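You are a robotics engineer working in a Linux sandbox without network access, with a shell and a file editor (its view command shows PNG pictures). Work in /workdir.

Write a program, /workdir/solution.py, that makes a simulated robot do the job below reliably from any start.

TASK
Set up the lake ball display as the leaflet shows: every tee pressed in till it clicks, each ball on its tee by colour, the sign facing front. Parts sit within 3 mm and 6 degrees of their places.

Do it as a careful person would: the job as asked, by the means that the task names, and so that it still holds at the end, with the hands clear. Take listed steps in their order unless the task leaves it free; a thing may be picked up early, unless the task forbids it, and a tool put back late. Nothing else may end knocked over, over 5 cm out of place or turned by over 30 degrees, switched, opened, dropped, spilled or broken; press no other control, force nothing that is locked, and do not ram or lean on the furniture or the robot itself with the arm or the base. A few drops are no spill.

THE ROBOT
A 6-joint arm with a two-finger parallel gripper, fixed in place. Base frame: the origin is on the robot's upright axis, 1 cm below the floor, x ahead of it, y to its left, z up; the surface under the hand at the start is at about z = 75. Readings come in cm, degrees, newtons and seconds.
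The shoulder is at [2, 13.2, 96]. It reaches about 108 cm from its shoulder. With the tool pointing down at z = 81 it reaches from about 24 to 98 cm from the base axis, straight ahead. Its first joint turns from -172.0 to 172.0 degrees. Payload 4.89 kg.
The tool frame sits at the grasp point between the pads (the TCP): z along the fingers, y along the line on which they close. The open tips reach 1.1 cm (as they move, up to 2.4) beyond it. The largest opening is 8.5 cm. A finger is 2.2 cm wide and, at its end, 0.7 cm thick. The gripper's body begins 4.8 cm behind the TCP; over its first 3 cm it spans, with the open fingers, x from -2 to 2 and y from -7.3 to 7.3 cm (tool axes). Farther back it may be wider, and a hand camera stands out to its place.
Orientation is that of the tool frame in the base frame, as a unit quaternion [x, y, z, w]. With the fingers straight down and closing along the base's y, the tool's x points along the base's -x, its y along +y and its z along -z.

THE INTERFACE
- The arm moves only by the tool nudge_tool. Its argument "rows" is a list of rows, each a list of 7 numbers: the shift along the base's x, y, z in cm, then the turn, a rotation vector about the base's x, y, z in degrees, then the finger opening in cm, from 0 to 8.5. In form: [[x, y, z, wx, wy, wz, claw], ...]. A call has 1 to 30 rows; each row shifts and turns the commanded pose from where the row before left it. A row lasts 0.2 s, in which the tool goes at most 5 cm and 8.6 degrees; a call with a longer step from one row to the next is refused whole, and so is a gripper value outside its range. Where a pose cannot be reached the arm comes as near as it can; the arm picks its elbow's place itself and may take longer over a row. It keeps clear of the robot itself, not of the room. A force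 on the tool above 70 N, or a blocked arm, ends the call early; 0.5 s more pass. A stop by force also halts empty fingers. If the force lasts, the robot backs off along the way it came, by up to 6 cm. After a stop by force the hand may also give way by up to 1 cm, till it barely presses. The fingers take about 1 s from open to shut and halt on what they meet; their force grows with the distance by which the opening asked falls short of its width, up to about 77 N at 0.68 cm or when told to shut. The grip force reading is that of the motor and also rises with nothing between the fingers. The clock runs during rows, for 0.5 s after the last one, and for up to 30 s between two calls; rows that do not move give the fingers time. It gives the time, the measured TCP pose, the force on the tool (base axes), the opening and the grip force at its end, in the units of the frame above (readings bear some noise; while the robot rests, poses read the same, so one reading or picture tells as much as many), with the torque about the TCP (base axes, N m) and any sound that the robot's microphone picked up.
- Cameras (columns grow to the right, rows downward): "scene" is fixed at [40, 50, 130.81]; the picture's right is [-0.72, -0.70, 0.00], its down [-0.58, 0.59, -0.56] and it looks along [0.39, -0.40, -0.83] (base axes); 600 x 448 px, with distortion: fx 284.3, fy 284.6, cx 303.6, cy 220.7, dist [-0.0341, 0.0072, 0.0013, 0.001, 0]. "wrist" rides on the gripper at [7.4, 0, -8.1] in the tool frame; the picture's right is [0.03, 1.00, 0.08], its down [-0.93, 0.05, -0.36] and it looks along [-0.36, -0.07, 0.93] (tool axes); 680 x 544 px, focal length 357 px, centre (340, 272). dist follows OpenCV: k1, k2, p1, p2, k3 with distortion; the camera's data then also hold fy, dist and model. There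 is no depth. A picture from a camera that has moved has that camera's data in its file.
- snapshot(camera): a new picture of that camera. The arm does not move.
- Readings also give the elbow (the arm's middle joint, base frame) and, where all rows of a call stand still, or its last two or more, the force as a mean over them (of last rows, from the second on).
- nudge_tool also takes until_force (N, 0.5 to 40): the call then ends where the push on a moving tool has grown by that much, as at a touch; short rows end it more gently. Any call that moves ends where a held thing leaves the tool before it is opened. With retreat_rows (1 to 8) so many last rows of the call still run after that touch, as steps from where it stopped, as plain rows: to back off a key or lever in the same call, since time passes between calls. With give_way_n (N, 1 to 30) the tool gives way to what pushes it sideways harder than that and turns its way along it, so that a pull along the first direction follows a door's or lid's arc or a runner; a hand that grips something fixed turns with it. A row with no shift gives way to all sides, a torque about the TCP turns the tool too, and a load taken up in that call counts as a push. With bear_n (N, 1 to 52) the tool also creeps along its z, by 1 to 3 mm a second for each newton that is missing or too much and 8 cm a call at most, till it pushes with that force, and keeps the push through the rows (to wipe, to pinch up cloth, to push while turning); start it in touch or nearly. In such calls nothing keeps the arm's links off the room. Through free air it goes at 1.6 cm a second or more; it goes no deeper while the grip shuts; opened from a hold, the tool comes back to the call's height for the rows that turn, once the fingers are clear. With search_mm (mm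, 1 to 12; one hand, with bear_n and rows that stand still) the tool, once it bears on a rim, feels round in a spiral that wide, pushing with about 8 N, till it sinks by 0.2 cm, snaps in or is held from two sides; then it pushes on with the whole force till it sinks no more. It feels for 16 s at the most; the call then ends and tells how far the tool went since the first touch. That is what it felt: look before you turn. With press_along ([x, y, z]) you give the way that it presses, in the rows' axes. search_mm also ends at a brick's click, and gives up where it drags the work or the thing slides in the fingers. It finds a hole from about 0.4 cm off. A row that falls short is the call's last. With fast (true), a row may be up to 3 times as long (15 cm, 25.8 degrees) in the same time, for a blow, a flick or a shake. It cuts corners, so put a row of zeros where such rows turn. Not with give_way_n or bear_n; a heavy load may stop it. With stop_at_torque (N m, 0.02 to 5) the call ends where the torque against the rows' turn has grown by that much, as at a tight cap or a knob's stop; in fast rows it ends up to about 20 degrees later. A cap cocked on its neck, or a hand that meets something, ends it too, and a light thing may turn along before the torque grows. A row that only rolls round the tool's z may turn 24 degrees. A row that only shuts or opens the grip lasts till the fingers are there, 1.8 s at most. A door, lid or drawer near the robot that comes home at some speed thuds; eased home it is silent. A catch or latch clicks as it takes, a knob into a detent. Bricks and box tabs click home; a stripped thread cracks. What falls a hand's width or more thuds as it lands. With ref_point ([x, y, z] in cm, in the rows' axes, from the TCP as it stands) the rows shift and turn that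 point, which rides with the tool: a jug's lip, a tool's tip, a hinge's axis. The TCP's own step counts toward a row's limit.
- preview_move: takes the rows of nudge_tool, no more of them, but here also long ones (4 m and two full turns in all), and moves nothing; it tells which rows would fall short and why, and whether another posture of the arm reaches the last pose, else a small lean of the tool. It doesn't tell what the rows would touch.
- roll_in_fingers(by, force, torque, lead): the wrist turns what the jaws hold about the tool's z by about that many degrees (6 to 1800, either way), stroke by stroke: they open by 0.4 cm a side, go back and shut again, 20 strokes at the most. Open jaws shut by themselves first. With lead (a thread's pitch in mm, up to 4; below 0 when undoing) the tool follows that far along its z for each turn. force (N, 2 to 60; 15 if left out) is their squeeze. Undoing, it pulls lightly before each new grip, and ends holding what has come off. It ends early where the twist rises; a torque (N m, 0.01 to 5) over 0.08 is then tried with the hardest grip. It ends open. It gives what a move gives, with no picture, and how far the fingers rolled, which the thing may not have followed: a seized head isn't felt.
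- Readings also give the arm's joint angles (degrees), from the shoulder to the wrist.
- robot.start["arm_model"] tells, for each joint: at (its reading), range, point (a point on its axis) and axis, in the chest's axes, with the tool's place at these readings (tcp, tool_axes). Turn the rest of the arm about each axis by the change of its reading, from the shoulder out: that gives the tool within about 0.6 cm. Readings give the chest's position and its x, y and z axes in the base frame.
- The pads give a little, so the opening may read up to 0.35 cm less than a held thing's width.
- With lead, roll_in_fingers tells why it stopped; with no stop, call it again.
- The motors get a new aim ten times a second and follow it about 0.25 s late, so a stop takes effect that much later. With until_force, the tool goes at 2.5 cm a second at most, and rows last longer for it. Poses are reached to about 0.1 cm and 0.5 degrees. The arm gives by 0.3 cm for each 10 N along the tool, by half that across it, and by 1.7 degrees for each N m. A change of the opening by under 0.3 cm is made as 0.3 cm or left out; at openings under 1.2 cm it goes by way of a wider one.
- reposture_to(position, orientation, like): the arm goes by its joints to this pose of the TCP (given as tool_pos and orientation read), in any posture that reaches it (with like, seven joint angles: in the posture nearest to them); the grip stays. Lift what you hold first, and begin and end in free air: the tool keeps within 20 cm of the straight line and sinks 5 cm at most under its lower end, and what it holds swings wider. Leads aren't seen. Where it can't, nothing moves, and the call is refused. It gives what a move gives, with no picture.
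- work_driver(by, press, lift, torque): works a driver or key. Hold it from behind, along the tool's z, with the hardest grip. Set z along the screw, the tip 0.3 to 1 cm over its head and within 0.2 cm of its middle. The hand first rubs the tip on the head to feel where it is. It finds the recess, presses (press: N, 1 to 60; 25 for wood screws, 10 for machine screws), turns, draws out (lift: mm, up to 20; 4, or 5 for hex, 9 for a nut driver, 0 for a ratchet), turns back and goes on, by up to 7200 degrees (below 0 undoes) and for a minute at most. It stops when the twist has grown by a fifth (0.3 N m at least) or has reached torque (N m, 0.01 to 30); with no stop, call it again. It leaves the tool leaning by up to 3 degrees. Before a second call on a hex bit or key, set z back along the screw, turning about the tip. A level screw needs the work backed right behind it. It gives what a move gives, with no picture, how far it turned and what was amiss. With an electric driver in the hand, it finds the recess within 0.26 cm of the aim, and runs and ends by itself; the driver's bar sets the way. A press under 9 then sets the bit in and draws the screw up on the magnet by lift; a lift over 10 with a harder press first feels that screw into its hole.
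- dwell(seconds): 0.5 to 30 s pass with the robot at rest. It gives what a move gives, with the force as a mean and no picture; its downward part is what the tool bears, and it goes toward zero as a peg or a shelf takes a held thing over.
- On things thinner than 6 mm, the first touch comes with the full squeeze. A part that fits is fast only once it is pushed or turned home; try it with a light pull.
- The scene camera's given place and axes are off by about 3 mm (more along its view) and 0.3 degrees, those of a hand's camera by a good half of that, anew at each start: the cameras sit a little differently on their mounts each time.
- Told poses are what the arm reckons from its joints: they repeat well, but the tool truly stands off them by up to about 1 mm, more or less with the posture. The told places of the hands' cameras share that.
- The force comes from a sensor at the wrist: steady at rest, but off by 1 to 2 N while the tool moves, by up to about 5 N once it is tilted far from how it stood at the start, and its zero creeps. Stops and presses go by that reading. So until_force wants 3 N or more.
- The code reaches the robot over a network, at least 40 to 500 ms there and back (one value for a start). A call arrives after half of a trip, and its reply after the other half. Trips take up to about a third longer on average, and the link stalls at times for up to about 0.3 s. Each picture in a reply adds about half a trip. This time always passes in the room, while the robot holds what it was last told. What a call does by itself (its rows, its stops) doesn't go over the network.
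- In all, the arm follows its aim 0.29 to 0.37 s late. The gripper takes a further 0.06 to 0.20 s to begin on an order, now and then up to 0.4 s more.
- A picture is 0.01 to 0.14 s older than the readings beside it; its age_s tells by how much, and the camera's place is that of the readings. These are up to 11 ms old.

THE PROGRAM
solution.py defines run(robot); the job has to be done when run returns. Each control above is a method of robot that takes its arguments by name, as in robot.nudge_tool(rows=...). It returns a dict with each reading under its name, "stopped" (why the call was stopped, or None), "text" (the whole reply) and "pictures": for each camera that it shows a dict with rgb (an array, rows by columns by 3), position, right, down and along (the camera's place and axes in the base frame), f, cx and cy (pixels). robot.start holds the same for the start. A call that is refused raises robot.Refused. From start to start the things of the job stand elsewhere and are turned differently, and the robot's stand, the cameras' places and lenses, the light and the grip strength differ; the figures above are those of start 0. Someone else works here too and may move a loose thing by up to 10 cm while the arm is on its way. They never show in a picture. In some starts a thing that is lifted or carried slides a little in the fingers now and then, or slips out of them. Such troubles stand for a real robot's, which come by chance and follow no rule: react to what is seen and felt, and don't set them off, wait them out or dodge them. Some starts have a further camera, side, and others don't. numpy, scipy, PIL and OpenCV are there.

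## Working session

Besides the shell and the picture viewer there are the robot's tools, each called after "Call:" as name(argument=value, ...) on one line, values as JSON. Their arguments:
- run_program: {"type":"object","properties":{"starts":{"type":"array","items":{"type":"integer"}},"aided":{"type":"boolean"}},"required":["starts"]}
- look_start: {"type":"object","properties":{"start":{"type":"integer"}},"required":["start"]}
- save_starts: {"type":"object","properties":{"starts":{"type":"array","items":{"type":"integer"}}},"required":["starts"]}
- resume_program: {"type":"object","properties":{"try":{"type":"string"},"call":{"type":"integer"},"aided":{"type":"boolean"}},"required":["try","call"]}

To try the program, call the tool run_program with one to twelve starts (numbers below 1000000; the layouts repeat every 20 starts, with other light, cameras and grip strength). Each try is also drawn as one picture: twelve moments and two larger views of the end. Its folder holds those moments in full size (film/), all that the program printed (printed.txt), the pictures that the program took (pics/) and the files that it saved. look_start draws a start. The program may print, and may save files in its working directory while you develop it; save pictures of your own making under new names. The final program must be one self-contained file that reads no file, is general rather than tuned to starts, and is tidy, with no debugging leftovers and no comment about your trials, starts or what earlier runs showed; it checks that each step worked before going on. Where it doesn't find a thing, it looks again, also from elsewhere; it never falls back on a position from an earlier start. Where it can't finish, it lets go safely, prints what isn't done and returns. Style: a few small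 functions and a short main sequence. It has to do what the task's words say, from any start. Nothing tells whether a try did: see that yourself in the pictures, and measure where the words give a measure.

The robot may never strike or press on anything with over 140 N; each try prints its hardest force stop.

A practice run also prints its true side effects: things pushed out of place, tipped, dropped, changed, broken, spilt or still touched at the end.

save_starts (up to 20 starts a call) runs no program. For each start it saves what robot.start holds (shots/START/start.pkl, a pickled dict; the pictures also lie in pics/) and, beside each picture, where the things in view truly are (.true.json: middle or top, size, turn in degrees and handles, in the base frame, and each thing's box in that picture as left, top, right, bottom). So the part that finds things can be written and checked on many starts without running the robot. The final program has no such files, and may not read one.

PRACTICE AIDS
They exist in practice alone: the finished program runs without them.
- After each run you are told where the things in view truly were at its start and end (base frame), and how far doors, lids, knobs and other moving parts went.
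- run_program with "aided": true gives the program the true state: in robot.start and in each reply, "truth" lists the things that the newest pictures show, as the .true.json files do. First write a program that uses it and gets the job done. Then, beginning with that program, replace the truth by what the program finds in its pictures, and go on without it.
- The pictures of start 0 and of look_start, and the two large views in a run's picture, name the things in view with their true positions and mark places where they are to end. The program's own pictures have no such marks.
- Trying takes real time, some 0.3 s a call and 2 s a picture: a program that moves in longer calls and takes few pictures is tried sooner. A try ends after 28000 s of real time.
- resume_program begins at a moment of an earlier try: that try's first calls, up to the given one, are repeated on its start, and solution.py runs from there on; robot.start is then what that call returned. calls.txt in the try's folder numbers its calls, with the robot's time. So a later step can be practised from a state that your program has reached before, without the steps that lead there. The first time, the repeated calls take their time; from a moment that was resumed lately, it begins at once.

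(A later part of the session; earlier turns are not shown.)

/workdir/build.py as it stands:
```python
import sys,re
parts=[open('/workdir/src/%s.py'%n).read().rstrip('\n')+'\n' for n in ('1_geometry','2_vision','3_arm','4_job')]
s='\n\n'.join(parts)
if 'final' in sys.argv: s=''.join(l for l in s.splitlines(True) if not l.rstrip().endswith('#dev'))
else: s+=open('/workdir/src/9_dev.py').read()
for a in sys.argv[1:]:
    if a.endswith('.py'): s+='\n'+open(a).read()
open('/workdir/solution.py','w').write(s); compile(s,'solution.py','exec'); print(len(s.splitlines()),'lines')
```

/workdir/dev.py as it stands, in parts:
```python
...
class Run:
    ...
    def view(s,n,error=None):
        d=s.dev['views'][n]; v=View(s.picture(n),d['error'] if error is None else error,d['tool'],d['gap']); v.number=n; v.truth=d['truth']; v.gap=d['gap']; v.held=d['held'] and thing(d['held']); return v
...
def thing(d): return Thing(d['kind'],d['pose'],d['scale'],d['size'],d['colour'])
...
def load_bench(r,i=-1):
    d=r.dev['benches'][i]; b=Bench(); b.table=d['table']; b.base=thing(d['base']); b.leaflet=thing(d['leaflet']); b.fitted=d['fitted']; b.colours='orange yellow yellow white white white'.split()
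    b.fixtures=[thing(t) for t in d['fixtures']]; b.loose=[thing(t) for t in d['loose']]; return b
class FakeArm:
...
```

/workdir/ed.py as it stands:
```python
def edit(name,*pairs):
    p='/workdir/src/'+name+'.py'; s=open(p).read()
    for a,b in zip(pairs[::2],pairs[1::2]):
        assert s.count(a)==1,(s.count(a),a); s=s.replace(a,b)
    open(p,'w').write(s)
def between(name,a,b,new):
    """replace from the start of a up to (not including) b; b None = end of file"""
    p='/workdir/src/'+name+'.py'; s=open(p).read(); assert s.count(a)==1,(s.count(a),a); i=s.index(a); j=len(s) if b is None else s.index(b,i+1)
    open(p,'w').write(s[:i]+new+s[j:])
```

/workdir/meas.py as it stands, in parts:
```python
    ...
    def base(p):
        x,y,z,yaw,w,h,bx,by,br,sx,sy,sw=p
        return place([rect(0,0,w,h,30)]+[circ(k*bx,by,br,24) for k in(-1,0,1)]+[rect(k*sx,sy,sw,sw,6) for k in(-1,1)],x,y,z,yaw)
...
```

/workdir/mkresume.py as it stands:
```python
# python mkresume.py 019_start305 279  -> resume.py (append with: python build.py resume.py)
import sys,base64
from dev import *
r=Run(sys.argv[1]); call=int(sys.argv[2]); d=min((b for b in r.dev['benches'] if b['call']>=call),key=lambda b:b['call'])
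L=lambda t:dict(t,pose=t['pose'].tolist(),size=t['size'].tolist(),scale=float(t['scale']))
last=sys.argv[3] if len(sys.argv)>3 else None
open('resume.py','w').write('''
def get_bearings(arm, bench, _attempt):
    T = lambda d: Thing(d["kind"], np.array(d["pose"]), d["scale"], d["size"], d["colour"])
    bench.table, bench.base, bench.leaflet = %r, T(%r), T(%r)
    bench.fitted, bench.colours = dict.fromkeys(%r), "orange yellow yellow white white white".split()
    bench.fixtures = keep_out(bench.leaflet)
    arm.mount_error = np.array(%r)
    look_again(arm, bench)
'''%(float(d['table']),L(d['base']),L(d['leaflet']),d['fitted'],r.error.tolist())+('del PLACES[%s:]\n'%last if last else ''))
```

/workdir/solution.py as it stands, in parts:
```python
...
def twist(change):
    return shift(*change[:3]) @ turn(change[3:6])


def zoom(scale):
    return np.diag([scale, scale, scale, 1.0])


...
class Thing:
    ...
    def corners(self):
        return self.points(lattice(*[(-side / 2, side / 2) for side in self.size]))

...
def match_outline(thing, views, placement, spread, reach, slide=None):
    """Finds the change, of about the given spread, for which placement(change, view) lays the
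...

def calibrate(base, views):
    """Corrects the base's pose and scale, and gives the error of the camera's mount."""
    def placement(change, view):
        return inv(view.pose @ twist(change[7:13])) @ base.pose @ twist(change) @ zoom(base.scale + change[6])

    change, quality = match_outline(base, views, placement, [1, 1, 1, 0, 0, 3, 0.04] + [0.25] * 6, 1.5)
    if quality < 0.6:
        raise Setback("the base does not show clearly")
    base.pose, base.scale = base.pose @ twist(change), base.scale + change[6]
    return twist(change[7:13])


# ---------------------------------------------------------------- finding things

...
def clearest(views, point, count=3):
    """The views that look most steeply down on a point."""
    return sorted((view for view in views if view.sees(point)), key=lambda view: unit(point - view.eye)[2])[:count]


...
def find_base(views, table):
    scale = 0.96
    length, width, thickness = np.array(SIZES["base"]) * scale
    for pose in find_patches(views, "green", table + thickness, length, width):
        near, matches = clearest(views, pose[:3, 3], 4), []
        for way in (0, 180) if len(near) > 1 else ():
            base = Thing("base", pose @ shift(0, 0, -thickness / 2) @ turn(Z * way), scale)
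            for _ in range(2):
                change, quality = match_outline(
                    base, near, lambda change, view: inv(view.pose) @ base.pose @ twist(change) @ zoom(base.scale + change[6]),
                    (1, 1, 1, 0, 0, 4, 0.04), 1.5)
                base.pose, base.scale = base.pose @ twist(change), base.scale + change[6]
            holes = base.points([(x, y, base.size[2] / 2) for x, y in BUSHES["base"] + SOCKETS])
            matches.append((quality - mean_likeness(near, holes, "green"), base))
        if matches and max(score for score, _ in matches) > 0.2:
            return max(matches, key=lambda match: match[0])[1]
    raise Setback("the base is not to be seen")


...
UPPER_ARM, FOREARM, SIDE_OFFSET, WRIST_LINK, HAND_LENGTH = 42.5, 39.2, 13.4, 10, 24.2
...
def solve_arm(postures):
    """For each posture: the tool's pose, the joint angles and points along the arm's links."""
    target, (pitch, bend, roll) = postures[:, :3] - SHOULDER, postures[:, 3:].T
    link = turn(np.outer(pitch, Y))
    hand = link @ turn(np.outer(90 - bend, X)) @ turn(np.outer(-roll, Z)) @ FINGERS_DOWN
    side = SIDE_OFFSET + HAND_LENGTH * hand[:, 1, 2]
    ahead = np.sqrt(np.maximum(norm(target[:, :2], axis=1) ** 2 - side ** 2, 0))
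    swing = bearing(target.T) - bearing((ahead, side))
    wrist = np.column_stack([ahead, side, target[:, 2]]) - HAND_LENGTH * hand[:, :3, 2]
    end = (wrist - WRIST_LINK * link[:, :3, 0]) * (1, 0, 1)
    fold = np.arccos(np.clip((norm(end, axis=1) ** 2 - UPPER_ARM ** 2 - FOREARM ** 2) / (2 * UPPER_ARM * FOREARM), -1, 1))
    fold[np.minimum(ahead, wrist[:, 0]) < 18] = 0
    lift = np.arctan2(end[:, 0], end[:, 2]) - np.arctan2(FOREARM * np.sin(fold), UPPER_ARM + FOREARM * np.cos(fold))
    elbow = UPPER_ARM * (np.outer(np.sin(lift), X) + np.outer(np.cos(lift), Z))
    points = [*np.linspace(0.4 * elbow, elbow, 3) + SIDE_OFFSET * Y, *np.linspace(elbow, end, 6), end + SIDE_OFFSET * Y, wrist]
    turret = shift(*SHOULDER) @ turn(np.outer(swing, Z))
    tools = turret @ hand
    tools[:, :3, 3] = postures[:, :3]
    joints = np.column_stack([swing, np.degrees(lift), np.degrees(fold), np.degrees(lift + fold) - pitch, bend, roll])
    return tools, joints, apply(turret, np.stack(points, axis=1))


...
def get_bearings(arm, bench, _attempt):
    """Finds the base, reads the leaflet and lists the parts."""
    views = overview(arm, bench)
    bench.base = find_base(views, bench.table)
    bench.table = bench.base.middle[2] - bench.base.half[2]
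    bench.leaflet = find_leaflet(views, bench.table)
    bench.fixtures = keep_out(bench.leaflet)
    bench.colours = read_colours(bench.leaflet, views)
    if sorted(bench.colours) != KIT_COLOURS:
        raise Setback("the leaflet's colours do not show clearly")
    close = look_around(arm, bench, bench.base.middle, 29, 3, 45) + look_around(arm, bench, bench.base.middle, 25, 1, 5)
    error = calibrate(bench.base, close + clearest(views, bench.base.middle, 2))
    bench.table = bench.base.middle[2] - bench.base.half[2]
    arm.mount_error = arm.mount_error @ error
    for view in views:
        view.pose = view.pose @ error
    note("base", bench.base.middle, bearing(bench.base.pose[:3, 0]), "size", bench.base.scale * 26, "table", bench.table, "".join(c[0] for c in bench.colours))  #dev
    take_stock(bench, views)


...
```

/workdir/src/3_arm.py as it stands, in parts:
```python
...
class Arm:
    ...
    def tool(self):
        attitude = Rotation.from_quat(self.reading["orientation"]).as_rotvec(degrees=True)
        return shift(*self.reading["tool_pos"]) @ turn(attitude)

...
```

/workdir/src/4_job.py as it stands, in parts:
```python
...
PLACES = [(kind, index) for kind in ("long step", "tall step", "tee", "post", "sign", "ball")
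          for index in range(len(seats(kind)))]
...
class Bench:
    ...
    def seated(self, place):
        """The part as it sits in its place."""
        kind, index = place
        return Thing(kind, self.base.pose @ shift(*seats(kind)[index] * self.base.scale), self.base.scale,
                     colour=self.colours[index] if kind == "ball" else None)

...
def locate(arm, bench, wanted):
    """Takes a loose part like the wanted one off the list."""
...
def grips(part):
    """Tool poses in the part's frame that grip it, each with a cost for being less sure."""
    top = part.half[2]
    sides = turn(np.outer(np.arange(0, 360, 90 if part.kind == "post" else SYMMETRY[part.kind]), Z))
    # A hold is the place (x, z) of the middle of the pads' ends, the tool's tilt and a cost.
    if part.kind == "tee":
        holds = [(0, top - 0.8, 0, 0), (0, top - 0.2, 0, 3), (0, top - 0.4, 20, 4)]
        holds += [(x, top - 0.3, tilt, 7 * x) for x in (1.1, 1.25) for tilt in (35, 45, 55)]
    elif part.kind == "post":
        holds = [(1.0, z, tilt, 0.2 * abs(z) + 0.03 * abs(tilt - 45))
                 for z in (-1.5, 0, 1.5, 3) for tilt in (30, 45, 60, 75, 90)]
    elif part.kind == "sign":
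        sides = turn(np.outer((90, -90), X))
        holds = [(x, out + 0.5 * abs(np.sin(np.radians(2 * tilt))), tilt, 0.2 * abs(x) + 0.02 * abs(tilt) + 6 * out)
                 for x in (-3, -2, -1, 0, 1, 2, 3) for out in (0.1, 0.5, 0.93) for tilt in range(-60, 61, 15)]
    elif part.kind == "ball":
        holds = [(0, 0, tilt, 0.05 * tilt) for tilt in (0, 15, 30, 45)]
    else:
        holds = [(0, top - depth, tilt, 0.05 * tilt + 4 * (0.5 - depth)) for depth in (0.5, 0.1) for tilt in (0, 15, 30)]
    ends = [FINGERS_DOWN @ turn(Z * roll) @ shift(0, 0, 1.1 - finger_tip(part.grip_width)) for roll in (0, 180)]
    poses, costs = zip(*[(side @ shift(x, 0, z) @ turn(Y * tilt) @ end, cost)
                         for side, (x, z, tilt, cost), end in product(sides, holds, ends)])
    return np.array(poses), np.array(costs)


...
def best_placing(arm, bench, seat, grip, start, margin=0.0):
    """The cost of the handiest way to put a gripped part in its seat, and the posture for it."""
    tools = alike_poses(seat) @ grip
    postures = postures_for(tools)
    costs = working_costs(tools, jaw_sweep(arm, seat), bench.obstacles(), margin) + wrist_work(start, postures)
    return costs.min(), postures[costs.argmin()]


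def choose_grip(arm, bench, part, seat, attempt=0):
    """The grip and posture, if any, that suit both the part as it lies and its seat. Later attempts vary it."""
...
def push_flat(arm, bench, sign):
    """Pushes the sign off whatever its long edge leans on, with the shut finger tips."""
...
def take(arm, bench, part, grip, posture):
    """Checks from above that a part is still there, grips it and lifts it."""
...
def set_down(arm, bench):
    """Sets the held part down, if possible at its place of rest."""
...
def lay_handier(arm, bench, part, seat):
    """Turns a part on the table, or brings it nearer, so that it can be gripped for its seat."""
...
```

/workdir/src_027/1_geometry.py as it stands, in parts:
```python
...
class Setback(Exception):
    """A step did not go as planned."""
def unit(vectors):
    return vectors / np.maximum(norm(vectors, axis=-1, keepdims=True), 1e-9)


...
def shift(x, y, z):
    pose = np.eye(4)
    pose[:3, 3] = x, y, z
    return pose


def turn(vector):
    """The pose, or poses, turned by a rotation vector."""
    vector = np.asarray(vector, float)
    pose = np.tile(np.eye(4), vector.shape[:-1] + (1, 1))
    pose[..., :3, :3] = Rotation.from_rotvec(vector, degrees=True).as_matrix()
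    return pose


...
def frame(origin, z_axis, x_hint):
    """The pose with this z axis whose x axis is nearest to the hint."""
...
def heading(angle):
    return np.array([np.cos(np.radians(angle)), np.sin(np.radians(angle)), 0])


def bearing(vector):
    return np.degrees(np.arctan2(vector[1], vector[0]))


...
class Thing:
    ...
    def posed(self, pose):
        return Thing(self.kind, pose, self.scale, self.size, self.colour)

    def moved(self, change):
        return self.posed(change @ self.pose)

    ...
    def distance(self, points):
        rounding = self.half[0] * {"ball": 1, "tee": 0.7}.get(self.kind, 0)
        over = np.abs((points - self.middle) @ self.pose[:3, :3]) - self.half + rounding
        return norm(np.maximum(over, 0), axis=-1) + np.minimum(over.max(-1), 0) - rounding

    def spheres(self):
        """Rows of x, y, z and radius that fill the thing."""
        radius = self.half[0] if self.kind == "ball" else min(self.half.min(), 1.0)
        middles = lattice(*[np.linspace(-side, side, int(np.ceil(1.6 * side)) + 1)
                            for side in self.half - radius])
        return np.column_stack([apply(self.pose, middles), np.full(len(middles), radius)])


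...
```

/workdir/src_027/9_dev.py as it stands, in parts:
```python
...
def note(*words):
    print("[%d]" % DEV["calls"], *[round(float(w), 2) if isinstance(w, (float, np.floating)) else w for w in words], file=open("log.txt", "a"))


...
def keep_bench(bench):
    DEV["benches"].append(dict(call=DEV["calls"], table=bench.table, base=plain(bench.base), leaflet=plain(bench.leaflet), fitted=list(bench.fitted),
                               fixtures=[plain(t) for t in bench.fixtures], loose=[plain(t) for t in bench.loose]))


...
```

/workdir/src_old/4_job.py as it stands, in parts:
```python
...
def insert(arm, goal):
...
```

```bash
cd /workdir && cat > t.py <<'E'
from dev import *
r=Run('027_start601'); b=bench=load_bench(r,-1); arm=FakeArm(r)
part=b.loose.pop(0); seat=b.seated(('post',1))
print([t.kind for t in b.loose])
inward = unit((bench.base.middle - part.middle) * (1, 1, 0))
for pull, angle in product((0, 8), (50, -50, 100, -100, 150, -150, 0)):
    spot = part.moved(shift(*part.middle + pull * inward) @ turn(Z * angle) @ shift(*-part.middle))
    room = min(thing.distance(spot.spheres()[:, :3]).min() for thing in [bench.base, *bench.fixtures, *bench.loose])
    print(pull,angle,spot.middle,room,bool(choose_grip(arm,b,spot,seat)),bool(choose_grip(arm,b,part,spot)))
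E
python t.py
```

```text
['sign', 'post', 'post', 'post', 'ball', 'ball', 'ball', 'ball', 'ball', 'ball']
grip post 3.089919168200048 [2.35 0.   0.  ] [-1.  0. -0.] [ 49.79 -38.13  77.09   0.    90.    99.5 ]
0 50 [ 49.79 -38.13  74.74] 6.622680656446704 False True
grip post 3.033057144986334 [2.35 0.   0.  ] [-1.  0. -0.] [ 49.79 -38.13  77.09   0.    90.   -80.5 ]
0 -50 [ 49.79 -38.13  74.74] 11.655743199545366 False True
grip post 3.2399191867507535 [2.35 0.   0.  ] [-1.  0. -0.] [ 49.79 -38.13  77.09   0.    90.    99.5 ]
0 100 [ 49.79 -38.13  74.74] 8.612501086928521 False True
grip post 3.1830571702231016 [2.35 0.   0.  ] [-1.  0. -0.] [ 49.79 -38.13  77.09   0.    90.   -80.5 ]
0 -100 [ 49.79 -38.13  74.74] 7.252826249513749 False True
grip post 3.389919165791972 [2.35 0.   0.  ] [-1.  0. -0.] [ 49.79 -38.13  77.09   0.    90.    99.5 ]
0 150 [ 49.79 -38.13  74.74] 12.731330662003465 False True
grip post 3.3330571451592954 [2.35 0.   0.  ] [-1.  0. -0.] [ 49.79 -38.13  77.09   0.    90.   -80.5 ]
0 -150 [ 49.79 -38.13  74.74] 7.216017054965008 False True
grip post 2.883196829389411 [2.35 0.   0.  ] [-1.  0. -0.] [ 49.79 -38.13  77.09   0.    90.   -80.5 ]
0 0 [ 49.79 -38.13  74.74] 9.449159608537709 False True
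grip post 3.018102972476754 [2.35 0.   0.  ] [-1.  0. -0.] [ 49.79 -38.13  77.09   0.    90.   -80.5 ]
8 50 [ 49.42 -30.13  74.74] 4.56689848707374 False True
grip post 3.0477407796954274 [2.35 0.   0.  ] [-1.  0. -0.] [ 49.79 -38.13  77.09   0.    90.   -80.5 ]
8 -50 [ 49.42 -30.13  74.74] 4.046426254796021 False True
grip post 3.2249460206845755 [2.35 0.   0.  ] [-1.  0. -0.] [ 49.79 -38.13  77.09   0.    90.    99.5 ]
8 100 [ 49.42 -30.13  74.74] 2.0769818916091904 False True
grip post 3.197698395760312 [2.35 0.   0.  ] [-1.  0. -0.] [ 49.79 -38.13  77.09   0.    90.   -80.5 ]
8 -100 [ 49.42 -30.13  74.74] 1.7352485224806757 False True
grip post 3.3752018325930773 [2.35 0.   0.  ] [-1.  0. -0.] [ 49.79 -38.13  77.09   0.    90.    99.5 ]
8 150 [ 49.42 -30.13  74.74] 6.094333438259333 False True
grip post 3.3478464145139246 [2.35 0.   0.  ] [-1.  0. -0.] [ 49.79 -38.13  77.09   0.    90.   -80.5 ]
8 -150 [ 49.42 -30.13  74.74] 6.723522835253817 False True
grip post 2.8980241390875348 [2.35 0.   0.  ] [-1.  0. -0.] [ 49.79 -38.13  77.09   0.    90.   -80.5 ]
8 0 [ 49.42 -30.13  74.74] 8.39360434981725 False True
```

```bash
cd /workdir && python - <<'E'
from ed import *
edit('4_job','''        holds = [(1.0, z, tilt, 0.2 * abs(z) + 0.03 * abs(tilt - 45))
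                 for z in (-1.5, 0, 1.5, 3) for tilt in (30, 45, 60, 75, 90)]
''','''        holds = [(1.0, z, tilt, 0.08 * z * z + 0.03 * abs(tilt - 45))
                 for z in (-1.5, 0, 1.5, 3, 6) for tilt in (30, 45, 60, 75, 90)]
''')
E
python t.py | grep -v ^grip; cat > t.py <<'E'
from dev import *
import dev
dev.note=lambda *a:None
rng=np.random.default_rng(0)
seen=set()
for d in sorted(glob.glob('runs/02[367]*')):
    lay=int(d.split('start')[1])%20
    if lay in seen: continue
    seen.add(lay)
    r=Run(d[5:]); b=load_bench(r,0); arm=FakeArm(r)
    posts=[p for p in b.loose if p.kind=='post'][:2]
    b.loose=[p for p in b.loose if p.kind in('sign','ball')]
    out=[]
    for idx in (0,1):
        b.fitted=dict.fromkeys(PLACES[:8+idx]); seat=b.seated(('post',idx))
        for roll in (0,90):
            s=''
            for a in range(0,360,45):
                p=posts[idx].posed(frame(posts[idx].middle,heading(a),np.cross(Z,heading(a)))@turn(Z*roll))
                s+='+' if choose_grip(arm,b,p,seat) else '.'
            out.append(s)
    print(lay,b.base.middle,round(bearing(b.base.pose[:3,0])),out,flush=True)
E
time python t.py
```

```text
['sign', 'post', 'post', 'post', 'ball', 'ball', 'ball', 'ball', 'ball', 'ball']
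0 50 [ 49.79 -38.13  74.74] 6.622680656446704 False True
0 -50 [ 49.79 -38.13  74.74] 11.655743199545366 True True
0 100 [ 49.79 -38.13  74.74] 8.612501086928521 False True
0 -100 [ 49.79 -38.13  74.74] 7.252826249513749 False True
0 150 [ 49.79 -38.13  74.74] 12.731330662003465 True True
0 -150 [ 49.79 -38.13  74.74] 7.216017054965008 True True
0 0 [ 49.79 -38.13  74.74] 9.449159608537709 False True
8 50 [ 49.42 -30.13  74.74] 4.56689848707374 False True
8 -50 [ 49.42 -30.13  74.74] 4.046426254796021 True True
8 100 [ 49.42 -30.13  74.74] 2.0769818916091904 False True
8 -100 [ 49.42 -30.13  74.74] 1.7352485224806757 False True
8 150 [ 49.42 -30.13  74.74] 6.094333438259333 True True
8 -150 [ 49.42 -30.13  74.74] 6.723522835253817 True True
8 0 [ 49.42 -30.13  74.74] 8.39360434981725 False True
12 [54.38 -2.24 75.81] -74 ['++++++++', '++++++++', '++++++++', '++++++++']
13 [61.34 19.82 74.35] 176 ['++++++++', '++++++++', '++++++++', '++++++++']
14 [64.28 19.02 75.12] -91 ['++++++++', '++++++++', '++++++++', '++++++++']
15 [65.31 21.11 74.05] -71 ['++++++++', '++++++++', '++++++++', '++++++++']
16 [55.72  3.55 74.73] -87 ['++++++++', '++++++++', '++++++++', '++++++++']
17 [52.72 29.62 75.91] 9 ['++++++++', '++++++++', '++++++++', '...+++++']
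18 [57.5  16.17 75.09] -11 ['++++++.+', '++++++++', '++++++++', '+++++...']
19 [60.72 17.13 74.18] -78 ['++++++++', '++++++++', '++++++++', '++++++++']
0 [69.7  15.93 76.1 ] -115 ['++++++++', '++++++++', '++++++++', '++++++++']
1 [47.51 12.2  74.99] -4 ['++++++++', '++++++++', '+++++++.', '+++++...']
5 [53.07 18.52 75.58] -73 ['++++++..', '++++++..', '+++++++.', '++++++++']
6 [54.04 22.69 75.52] -81 ['++++++++', '++++++++', '++++++++', '++++++++']
2 [51.93 20.41 76.15] -89 ['++++++++', '++++++++', '++++++++', '++++++++']
3 [64.59 18.89 75.84] -11 ['++++++++', '++++++++', '++++++++', '..+++++.']
4 [54.53 24.76 75.4 ] 21 ['++++++++', '++++++++', '++++++++', '++++++..']
7 [52.09 18.89 75.91] 99 ['+++++++.', '++++++++', '++++++++', '++++++++']
8 [45.27 12.32 75.52] -170 ['++++++++', '++++++++', '++++++++', '++..++++']
9 [72.59 19.16 74.99] -17 ['++++++++', '++++++++', '++++++++', '++.+++..']
10 [52.51 14.92 76.11] -109 ['++++++++', '++++++++', '++++++++', '++++++++']
11 [63.54  8.72 75.58] -144 ['.++++++.', '++++++++', '+++++++.', '++++++++']
real	1m48.774s
user	1m45.735s
sys	0m2.439s
```

```bash
cd /workdir && python mkresume.py 027_start601 246 && python build.py resume.py && sed -n '240,250p' runs/027_start601/calls.txt | cut -c1-150
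```

```text
1631 lines
240 593.3 s nudge_tool
241 598.3 s nudge_tool
242 600.0 s nudge_tool
243 601.6 s nudge_tool
244 601.8 s snapshot
245 607.2 s nudge_tool
246 607.4 s snapshot
247 611.5 s nudge_tool
248 611.7 s snapshot
249 619.9 s nudge_tool
250 624.3 s nudge_tool
```

Call:
resume_program(try="027_start601", call=244, aided=true)

```text
start 601: the program ran to its end; ended at 1501 s after 409 calls; force stops 0; side effects: none; picture: runs/028_start601/film.png
truly, at the start (base frame, cm): display base middle [47.5, 12.1, 75.8], turned -4.0 degrees; long step middle [59.6, -14.7, 75.0], turned -139.0 degrees; tall step middle [28.8, -11.6, 76.0], turned -127.0 degrees; sample ball middle [55.0, 47.2, 76.7], turned -101.0 degrees; sample ball middle [60.2, 39.5, 76.7], turned -76.0 degrees; sample ball middle [52.6, 34.2, 76.7], turned -51.0 degrees; sample ball middle [53.8, 40.7, 76.7], turned -26.0 degrees; sample ball middle [59.0, 33.0, 76.7], turned -1.0 degrees; sample ball middle [61.5, 45.9, 76.7], turned 24.0 degrees; sign post middle [51.6, -27.4, 74.7], turned -76.0 degrees; sign post middle [48.5, -34.2, 74.7], turned -83.0 degrees; price sign middle [41.2, -13.1, 75.3], turned -73.0 degrees; castle tee middle [39.2, 44.3, 76.3], turned -135.0 degrees; castle tee middle [36.3, 41.4, 76.3], turned 140.0 degrees; castle tee middle [33.4, 38.5, 76.3], turned -135.0 degrees; castle tee middle [42.2, 41.2, 76.3], turned 115.0 degrees
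truly, at the end (base frame, cm): display base middle [47.5, 12.1, 75.8], turned -4.0 degrees; long step middle [47.3, 10.4, 77.3], turned 176.0 degrees; tall step middle [47.7, 16.1, 78.4], turned -4.0 degrees; sample ball middle [54.8, 4.3, 80.7], turned -136.0 degrees; sample ball middle [47.0, 4.8, 80.7], turned -109.0 degrees; sample ball middle [39.2, 5.4, 80.7], turned -114.0 degrees; sample ball middle [43.4, 10.6, 82.9], turned -60.0 degrees; sample ball middle [51.2, 10.1, 82.9], turned -22.0 degrees; sample ball middle [47.7, 16.1, 85.0], turned -9.0 degrees; sign post middle [39.8, 21.1, 82.1], turned -4.0 degrees; sign post middle [56.4, 19.9, 82.1], turned 176.0 degrees; price sign middle [48.1, 20.5, 90.0], turned -4.0 degrees; leaflet middle [76.0, 16.9, 87.2], turned -99.0 degrees; sign rest middle [40.7, -12.9, 74.5], turned -62.0 degrees; tee block middle [37.8, 39.9, 74.9], turned -135.0 degrees
The display is set up.
```

```bash
cd /workdir && python rep.py 028; head -40 runs/028_start601/log.txt | cut -c1-170
```

```text
028_start601 grip 61 po0 po0 po55 po3 si1c ba1 ba1 ba1 ba1 ba1 ba1 [409] cpu 83.74
     [21] SETBACK fit ('post', 1) there is no room to grip it
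     [52] SETBACK fit ('post', 1) there is no room to grip it
     [83] in hand 0.63 [-0.02  0.29  0.09] [-1.41 -0.34 -1.17] 0.53 po
     [249] SETBACK fit ('post', 1) it does not go in
     [399] in hand 0.77 [-0.03 -0.01 -0.42] [0. 0. 0.] 0.42 ba
[13] track 1.0 [-0.08 -0.28 -0.03] -0.06 509
[17] track 1.0 [0.04 0.01 0.  ] -0.03 317
[17] stock si po WYYWWO
[21] lying 0.9 0.95 [ 0.06 -0.1  -0.2 ] [-0.9  -0.25 -0.25]
[21] examined post 1 [ 49.82 -38.12  74.74] [0.0]
[21] SETBACK fit ('post', 1) there is no room to grip it
[34] track 1.0 [-0.02 -0.01 -0.03] 0.03 509
[38] track 1.0 [0.01 0.   0.04] -0.04 318
[38] stock si po po po WYYWOW
[42] lying 0.9 0.94 [ 0.04 -0.07 -0.14] [-0.97 -0.05 -0.26]
[42] examined post 1 [ 49.81 -38.1   74.74] [0.0]
[42] grip post 13.94 [1.95 0.   6.95] [-0.71  0.   -0.71] [ 43.45 -35.29  76.7  147.55 -56.93 139.37]
[42] grip post 3.11 [2.35 0.   0.  ] [-1.  0. -0.] [ 49.81 -38.1   77.09   0.    90.    99.56]
[45] relook 0.94 [ 0.04 -0.    0.  ] -0.14
[47] gap 1.55 1.56 [-0.1, -0.9, 0.7] 69.8
[52] SETBACK fit ('post', 1) there is no room to grip it
[65] track 1.0 [-0.02 -0.01 -0.03] 0.02 445
[69] track 1.0 [ 0.03 -0.   -0.  ] -0.01 318
[69] stock si po po po po WYWWYO
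[73] lying 0.74 0.92 [-0.05  0.03 -0.09] [ 0.06  0.09 -0.06]
[73] examined post 1 [ 49.7  -38.16  74.74] [0.0]
[73] grip post 15.74 [1.95 0.   6.95] [-0.71  0.   -0.71] [ 43.34 -35.35  76.7  147.74 -56.74 139.02]
[77] relook 0.94 [-0.05  0.08  0.  ] 0.01
[79] gap 1.55 1.56 [0.7, -0.1, 0.0] 60.5
[83] in hand 0.63 [-0.02  0.29  0.09] [-1.41 -0.34 -1.17] 0.53
[83] track 1.0 [-0.04  0.    0.  ] -0.01 100
[86] touch [0.01 0.06 1.88] [-0.2, -3.0, 1.8]
[89] touch [-0.17 -0.05  1.89] [0.2, -3.6, 1.7]
[92] touch [ 0.18 -0.03  1.88] [-0.1, -3.0, 1.1]
[95] touch [-0.05 -0.13  1.89] [0.0, -2.9, 2.2]
[98] touch [0.08 0.13 1.88] [0.0, -2.8, 1.4]
[101] touch [-0.21 -0.14  1.88] [0.2, -2.9, 2.0]
[104] touch [ 0.15 -0.15  1.88] [-0.1, -2.8, 1.7]
[107] touch [-0.14  0.17  1.88] [0.3, -2.9, 1.4]
[110] touch [0.18 0.08 1.88] [0.0, -2.5, 1.8]
[113] touch [-0.33  0.05  1.91] [-0.1, -2.8, 1.9]
[116] touch [ 0.28 -0.04  1.87] [-0.2, -2.6, 1.9]
[119] touch [-0.28 -0.18  1.92] [-0.1, -2.8, 1.9]
[122] touch [ 0.29 -0.15  1.88] [0.1, -2.9, 1.9]
[125] touch [-0.3   0.13  1.9 ] [0.0, -2.8, 1.8]
```

```bash
cd /workdir && sed -n '/\[246\]/,/\[300\]/p' runs/028_start601/log.txt | cut -c1-170;  awk '$1>=79 && $1<=90' runs/028_start601/moves.txt | cut -c1-250; python dev.py 028_start601 77 83 && cat > t.py <<'E'
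from dev import *
r=Run('028_start601')
for n in r.numbers:
    if 76<n<300:
        v=r.view(n)
        if v.held:
            p=v.held.moved(v.tool); print(n,p.middle,p.pose[:3,2],v.tool[:3,1],[t for t in v.truth if 'post' in t['name']])
E
python t.py
```

```text
79 t 834.2 n 2 [0. 0. 0.] claw 0.76  -> [43.28, -35.3, 76.73] F [0.7, -0.1, 0.0] M [-0.04, 0.1, -0.02] gap 1.55 60.5
80 t 836.3 n 6 [0. 0. 5.] claw 0.76  -> [43.27, -35.23, 81.71] F [1.0, -0.2, -0.7] M [-0.06, 0.11, -0.06] gap 1.55 60.4
81 t 844.8 n 30 [ 7.36 26.98 15.98] claw 0.76  -> [50.65, -8.22, 97.65] F [1.8, -3.7, -0.3] M [-0.06, -0.02, 0.57] gap 1.55 61.1
82 t 851.4 n 29 [ 7.64 28.02 -5.  ] claw 0.76  -> [58.29, 19.76, 92.66] F [0.2, -3.0, 1.2] M [0.31, -0.18, -0.32] gap 1.55 60.9
84 t 853.5 n 4 [ 0.03 -0.05 -1.14] claw 0.76 {'until_force': 6} -> [58.34, 19.68, 91.51] F [0.2, -2.8, 1.0] M [0.3, -0.16, -0.3] gap 1.55 60.9
85 t 854.5 n 1 [-0.02  0.03  0.  ] claw 0.76  -> [58.34, 19.69, 91.53] F [0.1, -3.0, 1.1] M [0.31, -0.19, -0.32] gap 1.55 60.5
86 t 856.8 n 25 [-0.02  0.02 -3.17] claw 0.76 {'until_force': 7} -> [58.33, 19.77, 91.04] F [-0.2, -3.0, 1.8] M [0.35, -0.18, -0.34] gap 1.55 60.7 stopped in row 8: the force on the tool changed by as much as was asked; the commanded pose now lies on
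87 t 857.9 n 1 [0.  0.  0.5] claw 0.76  -> [58.32, 19.75, 91.55] F [0.2, -3.1, 0.5] M [0.34, -0.11, -0.34] gap 1.55 60.8
88 t 858.9 n 1 [-0.16 -0.03  0.  ] claw 0.76  -> [58.15, 19.66, 91.57] F [0.4, -2.8, 0.5] M [0.31, -0.08, -0.31] gap 1.55 60.2
89 t 861.2 n 25 [ 0.01  0.06 -3.21] claw 0.76 {'until_force': 7} -> [58.15, 19.66, 91.05] F [0.2, -3.6, 1.7] M [0.33, -0.15, -0.35] gap 1.55 60.8 stopped in row 8: the force on the tool changed by as much as was asked; the commanded pose now lies on 
90 t 862.2 n 1 [0.  0.  0.5] claw 0.76  -> [58.15, 19.68, 91.56] F [-0.2, -3.1, 0.3] M [0.32, -0.14, -0.35] gap 1.55 61.1
83 [56.32 19.89 85.71] [-0. -0.  1.] [ 0.07  1.   -0.  ] [{'name': 'sign post', 'centre': [39.8, 21.1, 82.1], 'size': [1.6, 1.6, 15.1], 'yaw': -4.0, 'tilt': 0, 'foot_top_z': [74.6, 89.7]}, {'name': 'sign post', 'centre': [55.9, 19.9, 85.4], 'size': [1.6, 1.6, 15.1], 'yaw': 176.0, 'tilt': 4, 'foot_top_z': [77.8, 93.0]}]
287 [56.33 19.91 85.71] [-0.   -0.01  1.  ] [0.07 1.   0.  ] [{'name': 'sign post', 'centre': [39.8, 21.1, 82.1], 'size': [1.6, 1.6, 15.1], 'yaw': -4.0, 'tilt': 0, 'foot_top_z': [74.6, 89.7]}, {'name': 'sign post', 'centre': [56.3, 19.9, 85.5], 'size': [1.6, 1.6, 15.1], 'yaw': 176.0, 'tilt': 0, 'foot_top_z': [78.0, 93.1]}]
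```

View /workdir/v/a.png

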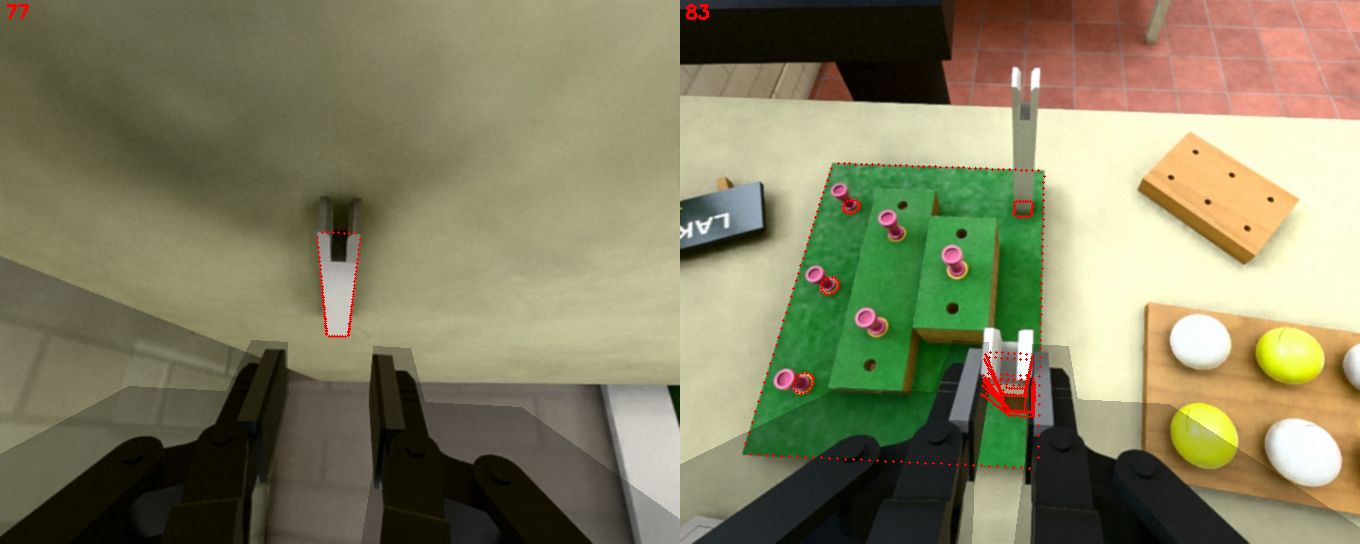

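```bash
cd /workdir && sed -n '/^def choose_grip/,/^def let_go/p;/^def take(/,/^# ------.*fitting/p' src/4_job.py
```

```text
def choose_grip(arm, bench, part, seat, attempt=0):
    """The grip and posture, if any, that suit both the part as it lies and its seat. Later attempts vary it."""
    poses, costs = grips(part)
    tools = part.pose @ poses
    costs += 12 * wood_risk(bench, part, tools) + 8 * ramp(part.distance((tools @ arm.mount)[:, :3, 3]), 7, 4)
    costs += np.random.default_rng(attempt).uniform(0, attempt, len(costs))
    postures = postures_for(tools)
    costs = (np.tile(costs, 2) + working_costs(tools, jaw_sweep(arm, part), bench.obstacles())
             + wrist_work(arm.posture, postures))
    best, best_cost = None, np.inf
    for tried, index in enumerate(np.argsort(costs)):
        if costs[index] + 0.2 * tried >= best_cost:
            break
        grip = poses[index % len(poses)]
        cost = costs[index] + best_placing(arm, bench, seat, grip, postures[index])[0]
        if cost < best_cost:
            best, best_cost = (grip, postures[index]), cost
    best and note("grip", part.kind, best_cost, best[0][:3, 3], best[0][:3, 2], best[1])  #dev
    return best


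def let_go(arm, part):
def take(arm, bench, part, grip, posture):
    """Checks from above that a part is still there, grips it and lifts it."""
    arm.travel(posture + (0, 0, HOVER, 0, 0, 0), bench.obstacles() + [part])
    arm.set_claw(part.grip_width + SPARE_OPENING)
    spread = 1, 1, 0.1 * (part.kind == "ball"), 0, 0, 8 * (SYMMETRY[part.kind] > 90)
    pose, quality = measure(part, [arm.view()], spread, 0.8)
    note("relook", quality, (pose - part.pose)[:3, 3], turn_between(part.pose, pose)[2])  #dev
    if quality < 0.55:
        raise Setback("it is no longer where it was")
    part.pose = pose
    shut_on(arm, part, part.pose @ grip)
    arm.held, arm.rest = part.moved(inv(arm.tool)), arm.posture
    arm.held.middle[1] = 0  # the jaws have centred it
    arm.move(raised(arm.tool, HOVER), step=1)


def set_down(arm, bench):
    """Sets the held part down, if possible at its place of rest."""
    with suppress(Setback):
        arm.travel(arm.rest + (0, 0, HOVER, 0, 0, 0), bench.obstacles())
    if part := arm.held:
        arm.move(raised(arm.tool, bench.table - arm.tool[2, 3]), step=0.25, until_force=4)
        let_go(arm, part)


def lay_handier(arm, bench, part, seat):
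    """Turns a part on the table, or brings it nearer, so that it can be gripped for its seat."""
    inward = unit((bench.base.middle - part.middle) * (1, 1, 0))
    for pull, angle in product((0, 8), (50, -50, 100, -100, 150, -150, 0)):
        spot = part.moved(shift(*part.middle + pull * inward) @ turn(Z * angle) @ shift(*-part.middle))
        room = min(thing.distance(spot.spheres()[:, :3]).min() for thing in [bench.base, *bench.fixtures, *bench.loose])
        if room > 3 and choose_grip(arm, bench, spot, seat) and (choice := choose_grip(arm, bench, part, spot)):
            take(arm, bench, part, *choice)
            arm.rest = best_placing(arm, bench, spot, choice[0], arm.posture)[1]
            set_down(arm, bench)
            return


def pick(arm, bench, seat, attempt):
    part = locate(arm, bench, seat)
    if part.kind == "sign" and abs(part.pose[2, 2]) > 0.12:
        push_flat(arm, bench, part)
        raise Setback("it lies aslant")
    if choice := choose_grip(arm, bench, part, seat, attempt):
        take(arm, bench, part, *choice)
    else:
        bench.loose.insert(0, part); keep_bench(bench); bench.loose.remove(part)  #dev
        if attempt:
            lay_handier(arm, bench, part, seat)
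        raise Setback("there is no room to grip it")


# ---------------------------------------------------------------- fitting
```

```bash
cd /workdir && python - <<'E'
from ed import *
edit('4_job','''    """The grip and posture, if any, that suit both the part as it lies and its seat. Later attempts vary it."""
''','''    """The cost, grip and posture that best suit both the part as it lies and its seat. Later attempts vary it."""
''','''    best, best_cost = None, np.inf
    for tried, index in enumerate(np.argsort(costs)):
        if costs[index] + 0.2 * tried >= best_cost:
            break
''','''    best = np.inf, None, None
    for tried, index in enumerate(np.argsort(costs)):
        if costs[index] + 0.2 * tried >= best[0]:
            break
''','''        if cost < best_cost:
            best, best_cost = (grip, postures[index]), cost
    best and note("grip", part.kind, best_cost, best[0][:3, 3], best[0][:3, 2], best[1])  #dev
''','''        if cost < best[0]:
            best = cost, grip, postures[index]
''')
between('4_job','def lay_handier(arm, bench, part, seat):','# ---------------------------------------------------------------- fitting','''def lay_handier(arm, bench, part, seat):
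    """Turns a part on the table, or brings it nearer, so that it can be gripped for its seat."""
    inward, plans = unit((bench.base.middle - part.middle) * (1, 1, 0)), []
    for pull, angle in product((0, 8), range(0, 360, 40)):
        spot = part.moved(shift(*part.middle + pull * inward) @ turn(Z * angle) @ shift(*-part.middle))
        if all(thing.distance(spot.spheres()[:, :3]).min() > 3 for thing in [bench.base, *bench.fixtures, *bench.loose]):
            cost, grip, posture = choose_grip(arm, bench, part, spot)
            if (cost := cost + choose_grip(arm, bench, spot, seat)[0]) < np.inf:
                plans.append((cost, spot, grip, posture))
    if plans:
        _, spot, grip, posture = min(plans, key=lambda plan: plan[0])
        note("relay", [round(float(p[0]), 1) for p in plans], spot.middle)  #dev
        take(arm, bench, part, grip, posture)
        arm.rest = best_placing(arm, bench, spot, grip, arm.posture)[1]
        set_down(arm, bench)


def pick(arm, bench, seat, attempt):
    part = locate(arm, bench, seat)
    if part.kind == "sign" and abs(part.pose[2, 2]) > 0.12:
        push_flat(arm, bench, part)
        raise Setback("it lies aslant")
    cost, grip, posture = choose_grip(arm, bench, part, seat, attempt)
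    if cost == np.inf:
        bench.loose.insert(0, part); keep_bench(bench); bench.loose.remove(part)  #dev
        if attempt:
            lay_handier(arm, bench, part, seat)
        raise Setback("there is no room to grip it")
    note("grip", part.kind, cost, grip[:3, 3], grip[:3, 2], posture)  #dev
    take(arm, bench, part, grip, posture)


''')
E
python build.py resume.py; grep -h " grip " runs/02[367]*/log.txt | awk '{k=$3; c=$4; if($4=="step"){c=$5}; print k, int(c/2)*2}' | sort -k1,1 -k2,2n | uniq -c | awk '{printf "%s:%s=%s ", $2,$3,$1}'
```

```text
1635 lines
ball:0=180 ball:2=24 fit:0=10 long:0=2 long:2=36 post:2=54 post:4=17 post:6=3 post:8=2 sign:4=6 sign:6=8 sign:8=21 sign:10=1 sign:12=1 tall:0=30 tall:2=2 tall:4=2 tall:6=1 tall:10=2 tee:0=208 tee:10=1 tee:12=1 tee:14=1 tee:16=6 tee:18=1 tee:22=2 
```

Call:
resume_program(try="027_start601", call=244, aided=true)

```text
start 601: the program ran to its end; ended at 1154 s after 225 calls; force stops 0; side effects: none; picture: runs/029_start601/film.png
truly, at the start (base frame, cm): display base middle [47.5, 12.1, 75.8], turned -4.0 degrees; long step middle [59.6, -14.7, 75.0], turned -139.0 degrees; tall step middle [28.8, -11.6, 76.0], turned -127.0 degrees; sample ball middle [55.0, 47.2, 76.7], turned -101.0 degrees; sample ball middle [60.2, 39.5, 76.7], turned -76.0 degrees; sample ball middle [52.6, 34.2, 76.7], turned -51.0 degrees; sample ball middle [53.8, 40.7, 76.7], turned -26.0 degrees; sample ball middle [59.0, 33.0, 76.7], turned -1.0 degrees; sample ball middle [61.5, 45.9, 76.7], turned 24.0 degrees; sign post middle [51.6, -27.4, 74.7], turned -76.0 degrees; sign post middle [48.5, -34.2, 74.7], turned -83.0 degrees; price sign middle [41.2, -13.1, 75.3], turned -73.0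 degrees; castle tee middle [39.2, 44.3, 76.3], turned -135.0 degrees; castle tee middle [36.3, 41.4, 76.3], turned 140.0 degrees; castle tee middle [33.4, 38.5, 76.3], turned -135.0 degrees; castle tee middle [42.2, 41.2, 76.3], turned 115.0 degrees
truly, at the end (base frame, cm): display base middle [47.5, 12.1, 75.8], turned -4.0 degrees; long step middle [47.3, 10.4, 77.3], turned 176.0 degrees; tall step middle [47.7, 16.1, 78.4], turned -4.0 degrees; sample ball middle [54.8, 4.3, 80.7], turned -135.0 degrees; sample ball middle [47.0, 4.8, 80.7], turned -111.0 degrees; sample ball middle [39.2, 5.4, 80.7], turned -115.0 degrees; sample ball middle [43.4, 10.6, 82.9], turned -60.0 degrees; sample ball middle [51.2, 10.1, 82.9], turned -18.0 degrees; sample ball middle [47.7, 16.1, 85.0], turned -7.0 degrees; sign post middle [39.8, 21.1, 82.1], turned -4.0 degrees; sign post middle [56.3, 19.9, 82.1], turned 176.0 degrees; price sign middle [48.0, 20.5, 90.0], turned -4.0 degrees; leaflet middle [76.0, 16.9, 87.2], turned -99.0 degrees; sign rest middle [40.7, -12.9, 74.5], turned -62.0 degrees; tee block middle [37.8, 39.9, 74.9], turned -135.0 degrees
truly, parts that move: cash box lid turns from 0 (shut) to 105 (open) degrees: -0 at the start, -0 to -0 on the way, -0 at the end
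The display is set up.
```

```bash
cd /workdir && python rep.py 029; grep relay runs/029_start601/log.txt; python build.py final && awk 'length>120{print FILENAME":"NR": "length": "$0}' solution.py; python -m pyflakes solution.py 2>&1 | head; python - <<'E'
import re,ast
s=open('/workdir/solution.py').read(); t=ast.parse(s)
for n in ast.walk(t):
    names=[]
    if isinstance(n,(ast.FunctionDef,ast.ClassDef)): names=[n.name]
    if isinstance(n,ast.FunctionDef) and n.end_lineno-n.lineno>24: print('long',n.name,n.end_lineno-n.lineno)
    if isinstance(n,ast.Name) and isinstance(n.ctx,ast.Store): names=[n.id]
    for x in names:
        if len(re.findall(r'\b%s\b'%x,s))<2: print('unused',x)
E
```

```text
029_start601 grip 62 po0 po1 si1c ba1 ba1 ba1 ba1 ba1 ba1 [225] cpu 55.95
     [21] SETBACK fit ('post', 1) there is no room to grip it
     [52] SETBACK fit ('post', 1) there is no room to grip it
     [80] !! heard: thud stopped in row 7: the held thing left the tool; the commanded pose is now the measured one
     [80] SETBACK fit ('post', 1) it slipped out of the fingers
     [127] in hand 0.87 [ 0.09 -0.04  0.24] [ 0.21 -0.58 -0.03] 0.29 si
     [187] in hand 0.8 [-0.04 -0.05 -0.46] [ 0. -0.  0.] 0.46 ba
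     [201] in hand 0.78 [-0.02 -0.05 -0.54] [0. 0. 0.] 0.54 ba
[42] relay [10.1, 10.3, 10.2, 10.0, 10.1, 10.3, 10.4, 16.5] [ 49.8  -38.11  74.74]
1526 lines
solution.py:541: 127:                     base, near, lambda change, view: inv(view.pose) @ base.pose @ twist(change) @ zoom(base.scale + change[6]),
solution.py:757: 122:     fold = np.arccos(np.clip((norm(end, axis=1) ** 2 - UPPER_ARM ** 2 - FOREARM ** 2) / (2 * UPPER_ARM * FOREARM), -1, 1))
solution.py:761: 127:     points = [*np.linspace(0.4 * elbow, elbow, 3) + SIDE_OFFSET * Y, *np.linspace(elbow, end, 6), end + SIDE_OFFSET * Y, wrist]
solution.py:864: 125:     return plain, staged, [[start, *corners[1:-1] + swerve, goal] for corners, swerve in zip(cycle(plain + staged), swerves)]
solution.py:1199: 121:         holds = [(0, top - depth, tilt, 0.05 * tilt + 4 * (0.5 - depth)) for depth in (0.5, 0.1) for tilt in (0, 15, 30)]
solution.py:1318: 121:         if all(thing.distance(spot.spheres()[:, :3]).min() > 3 for thing in [bench.base, *bench.fixtures, *bench.loose]):
python3.13: No module named pyflakes
unused run
```

```bash
cd /workdir && python - <<'E'
from ed import *
between('2_vision','def calibrate(base, views):','# ---------------------------------------------------------------- finding things','''def match_base(base, views, mount_spread=0.0):
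    """Corrects the base's pose and scale. Gives the error of the camera's mount, and how well it all fits."""
    def placement(change, view):
        return inv(view.pose @ twist(change[7:13])) @ base.pose @ twist(change) @ zoom(base.scale + change[6])

    change, quality = match_outline(base, views, placement, [1, 1, 1, 0, 0, 4, 0.04] + [mount_spread] * 6, 1.5)
    base.pose, base.scale = base.pose @ twist(change), base.scale + change[6]
    return twist(change[7:13]), quality


''')
edit('2_vision','''            for _ in range(2):
                change, quality = match_outline(
                    base, near, lambda change, view: inv(view.pose) @ base.pose @ twist(change) @ zoom(base.scale + change[6]),
                    (1, 1, 1, 0, 0, 4, 0.04), 1.5)
                base.pose, base.scale = base.pose @ twist(change), base.scale + change[6]
''','''            for _ in range(2):
                quality = match_base(base, near)[1]
''')
edit('4_job','''    error = calibrate(bench.base, close + clearest(views, bench.base.middle, 2))
''','''    error, quality = match_base(bench.base, close + clearest(views, bench.base.middle, 2), mount_spread=0.25)
    if quality < 0.6:
        raise Setback("the base does not show clearly")
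''','''        holds = [(0, top - depth, tilt, 0.05 * tilt + 4 * (0.5 - depth)) for depth in (0.5, 0.1) for tilt in (0, 15, 30)]
''','''        holds = [(0, top - depth, tilt, 0.05 * tilt + 4 * (0.5 - depth))
                 for depth in (0.5, 0.1) for tilt in (0, 15, 30)]
''','''    inward, plans = unit((bench.base.middle - part.middle) * (1, 1, 0)), []
''','''    inward = unit((bench.base.middle - part.middle) * (1, 1, 0))
    others, plans = [bench.base, *bench.fixtures, *bench.loose], []
''','''for thing in [bench.base, *bench.fixtures, *bench.loose]):''','''for thing in others):''')
edit('3_arm','''    fold = np.arccos(np.clip((norm(end, axis=1) ** 2 - UPPER_ARM ** 2 - FOREARM ** 2) / (2 * UPPER_ARM * FOREARM), -1, 1))
''','''    stretch = (norm(end, axis=1) ** 2 - UPPER_ARM ** 2 - FOREARM ** 2) / (2 * UPPER_ARM * FOREARM)
    fold = np.arccos(stretch.clip(-1, 1))
''','''    fold[np.minimum(ahead, wrist[:, 0]) < 18] = 0
''','''    fold[np.minimum(ahead, wrist[:, 0]) < 18] = 0  # too near the turret counts as out of range
''','''    points = [*np.linspace(0.4 * elbow, elbow, 3) + SIDE_OFFSET * Y, *np.linspace(elbow, end, 6), end + SIDE_OFFSET * Y, wrist]
''','''    points = [*np.linspace(0.4 * elbow, elbow, 3) + SIDE_OFFSET * Y, *np.linspace(elbow, end, 6),
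              end + SIDE_OFFSET * Y, wrist]
''','''    return plain, staged, [[start, *corners[1:-1] + swerve, goal] for corners, swerve in zip(cycle(plain + staged), swerves)]
''','''    swerving = [[start, *corners[1:-1] + swerve, goal] for corners, swerve in zip(cycle(plain + staged), swerves)]
    return plain, staged, swerving
''')
E
python build.py final && awk 'length>120{print FILENAME":"NR": "length": "$0}' solution.py; python build.py
```

```text
1528 lines
1628 lines
```

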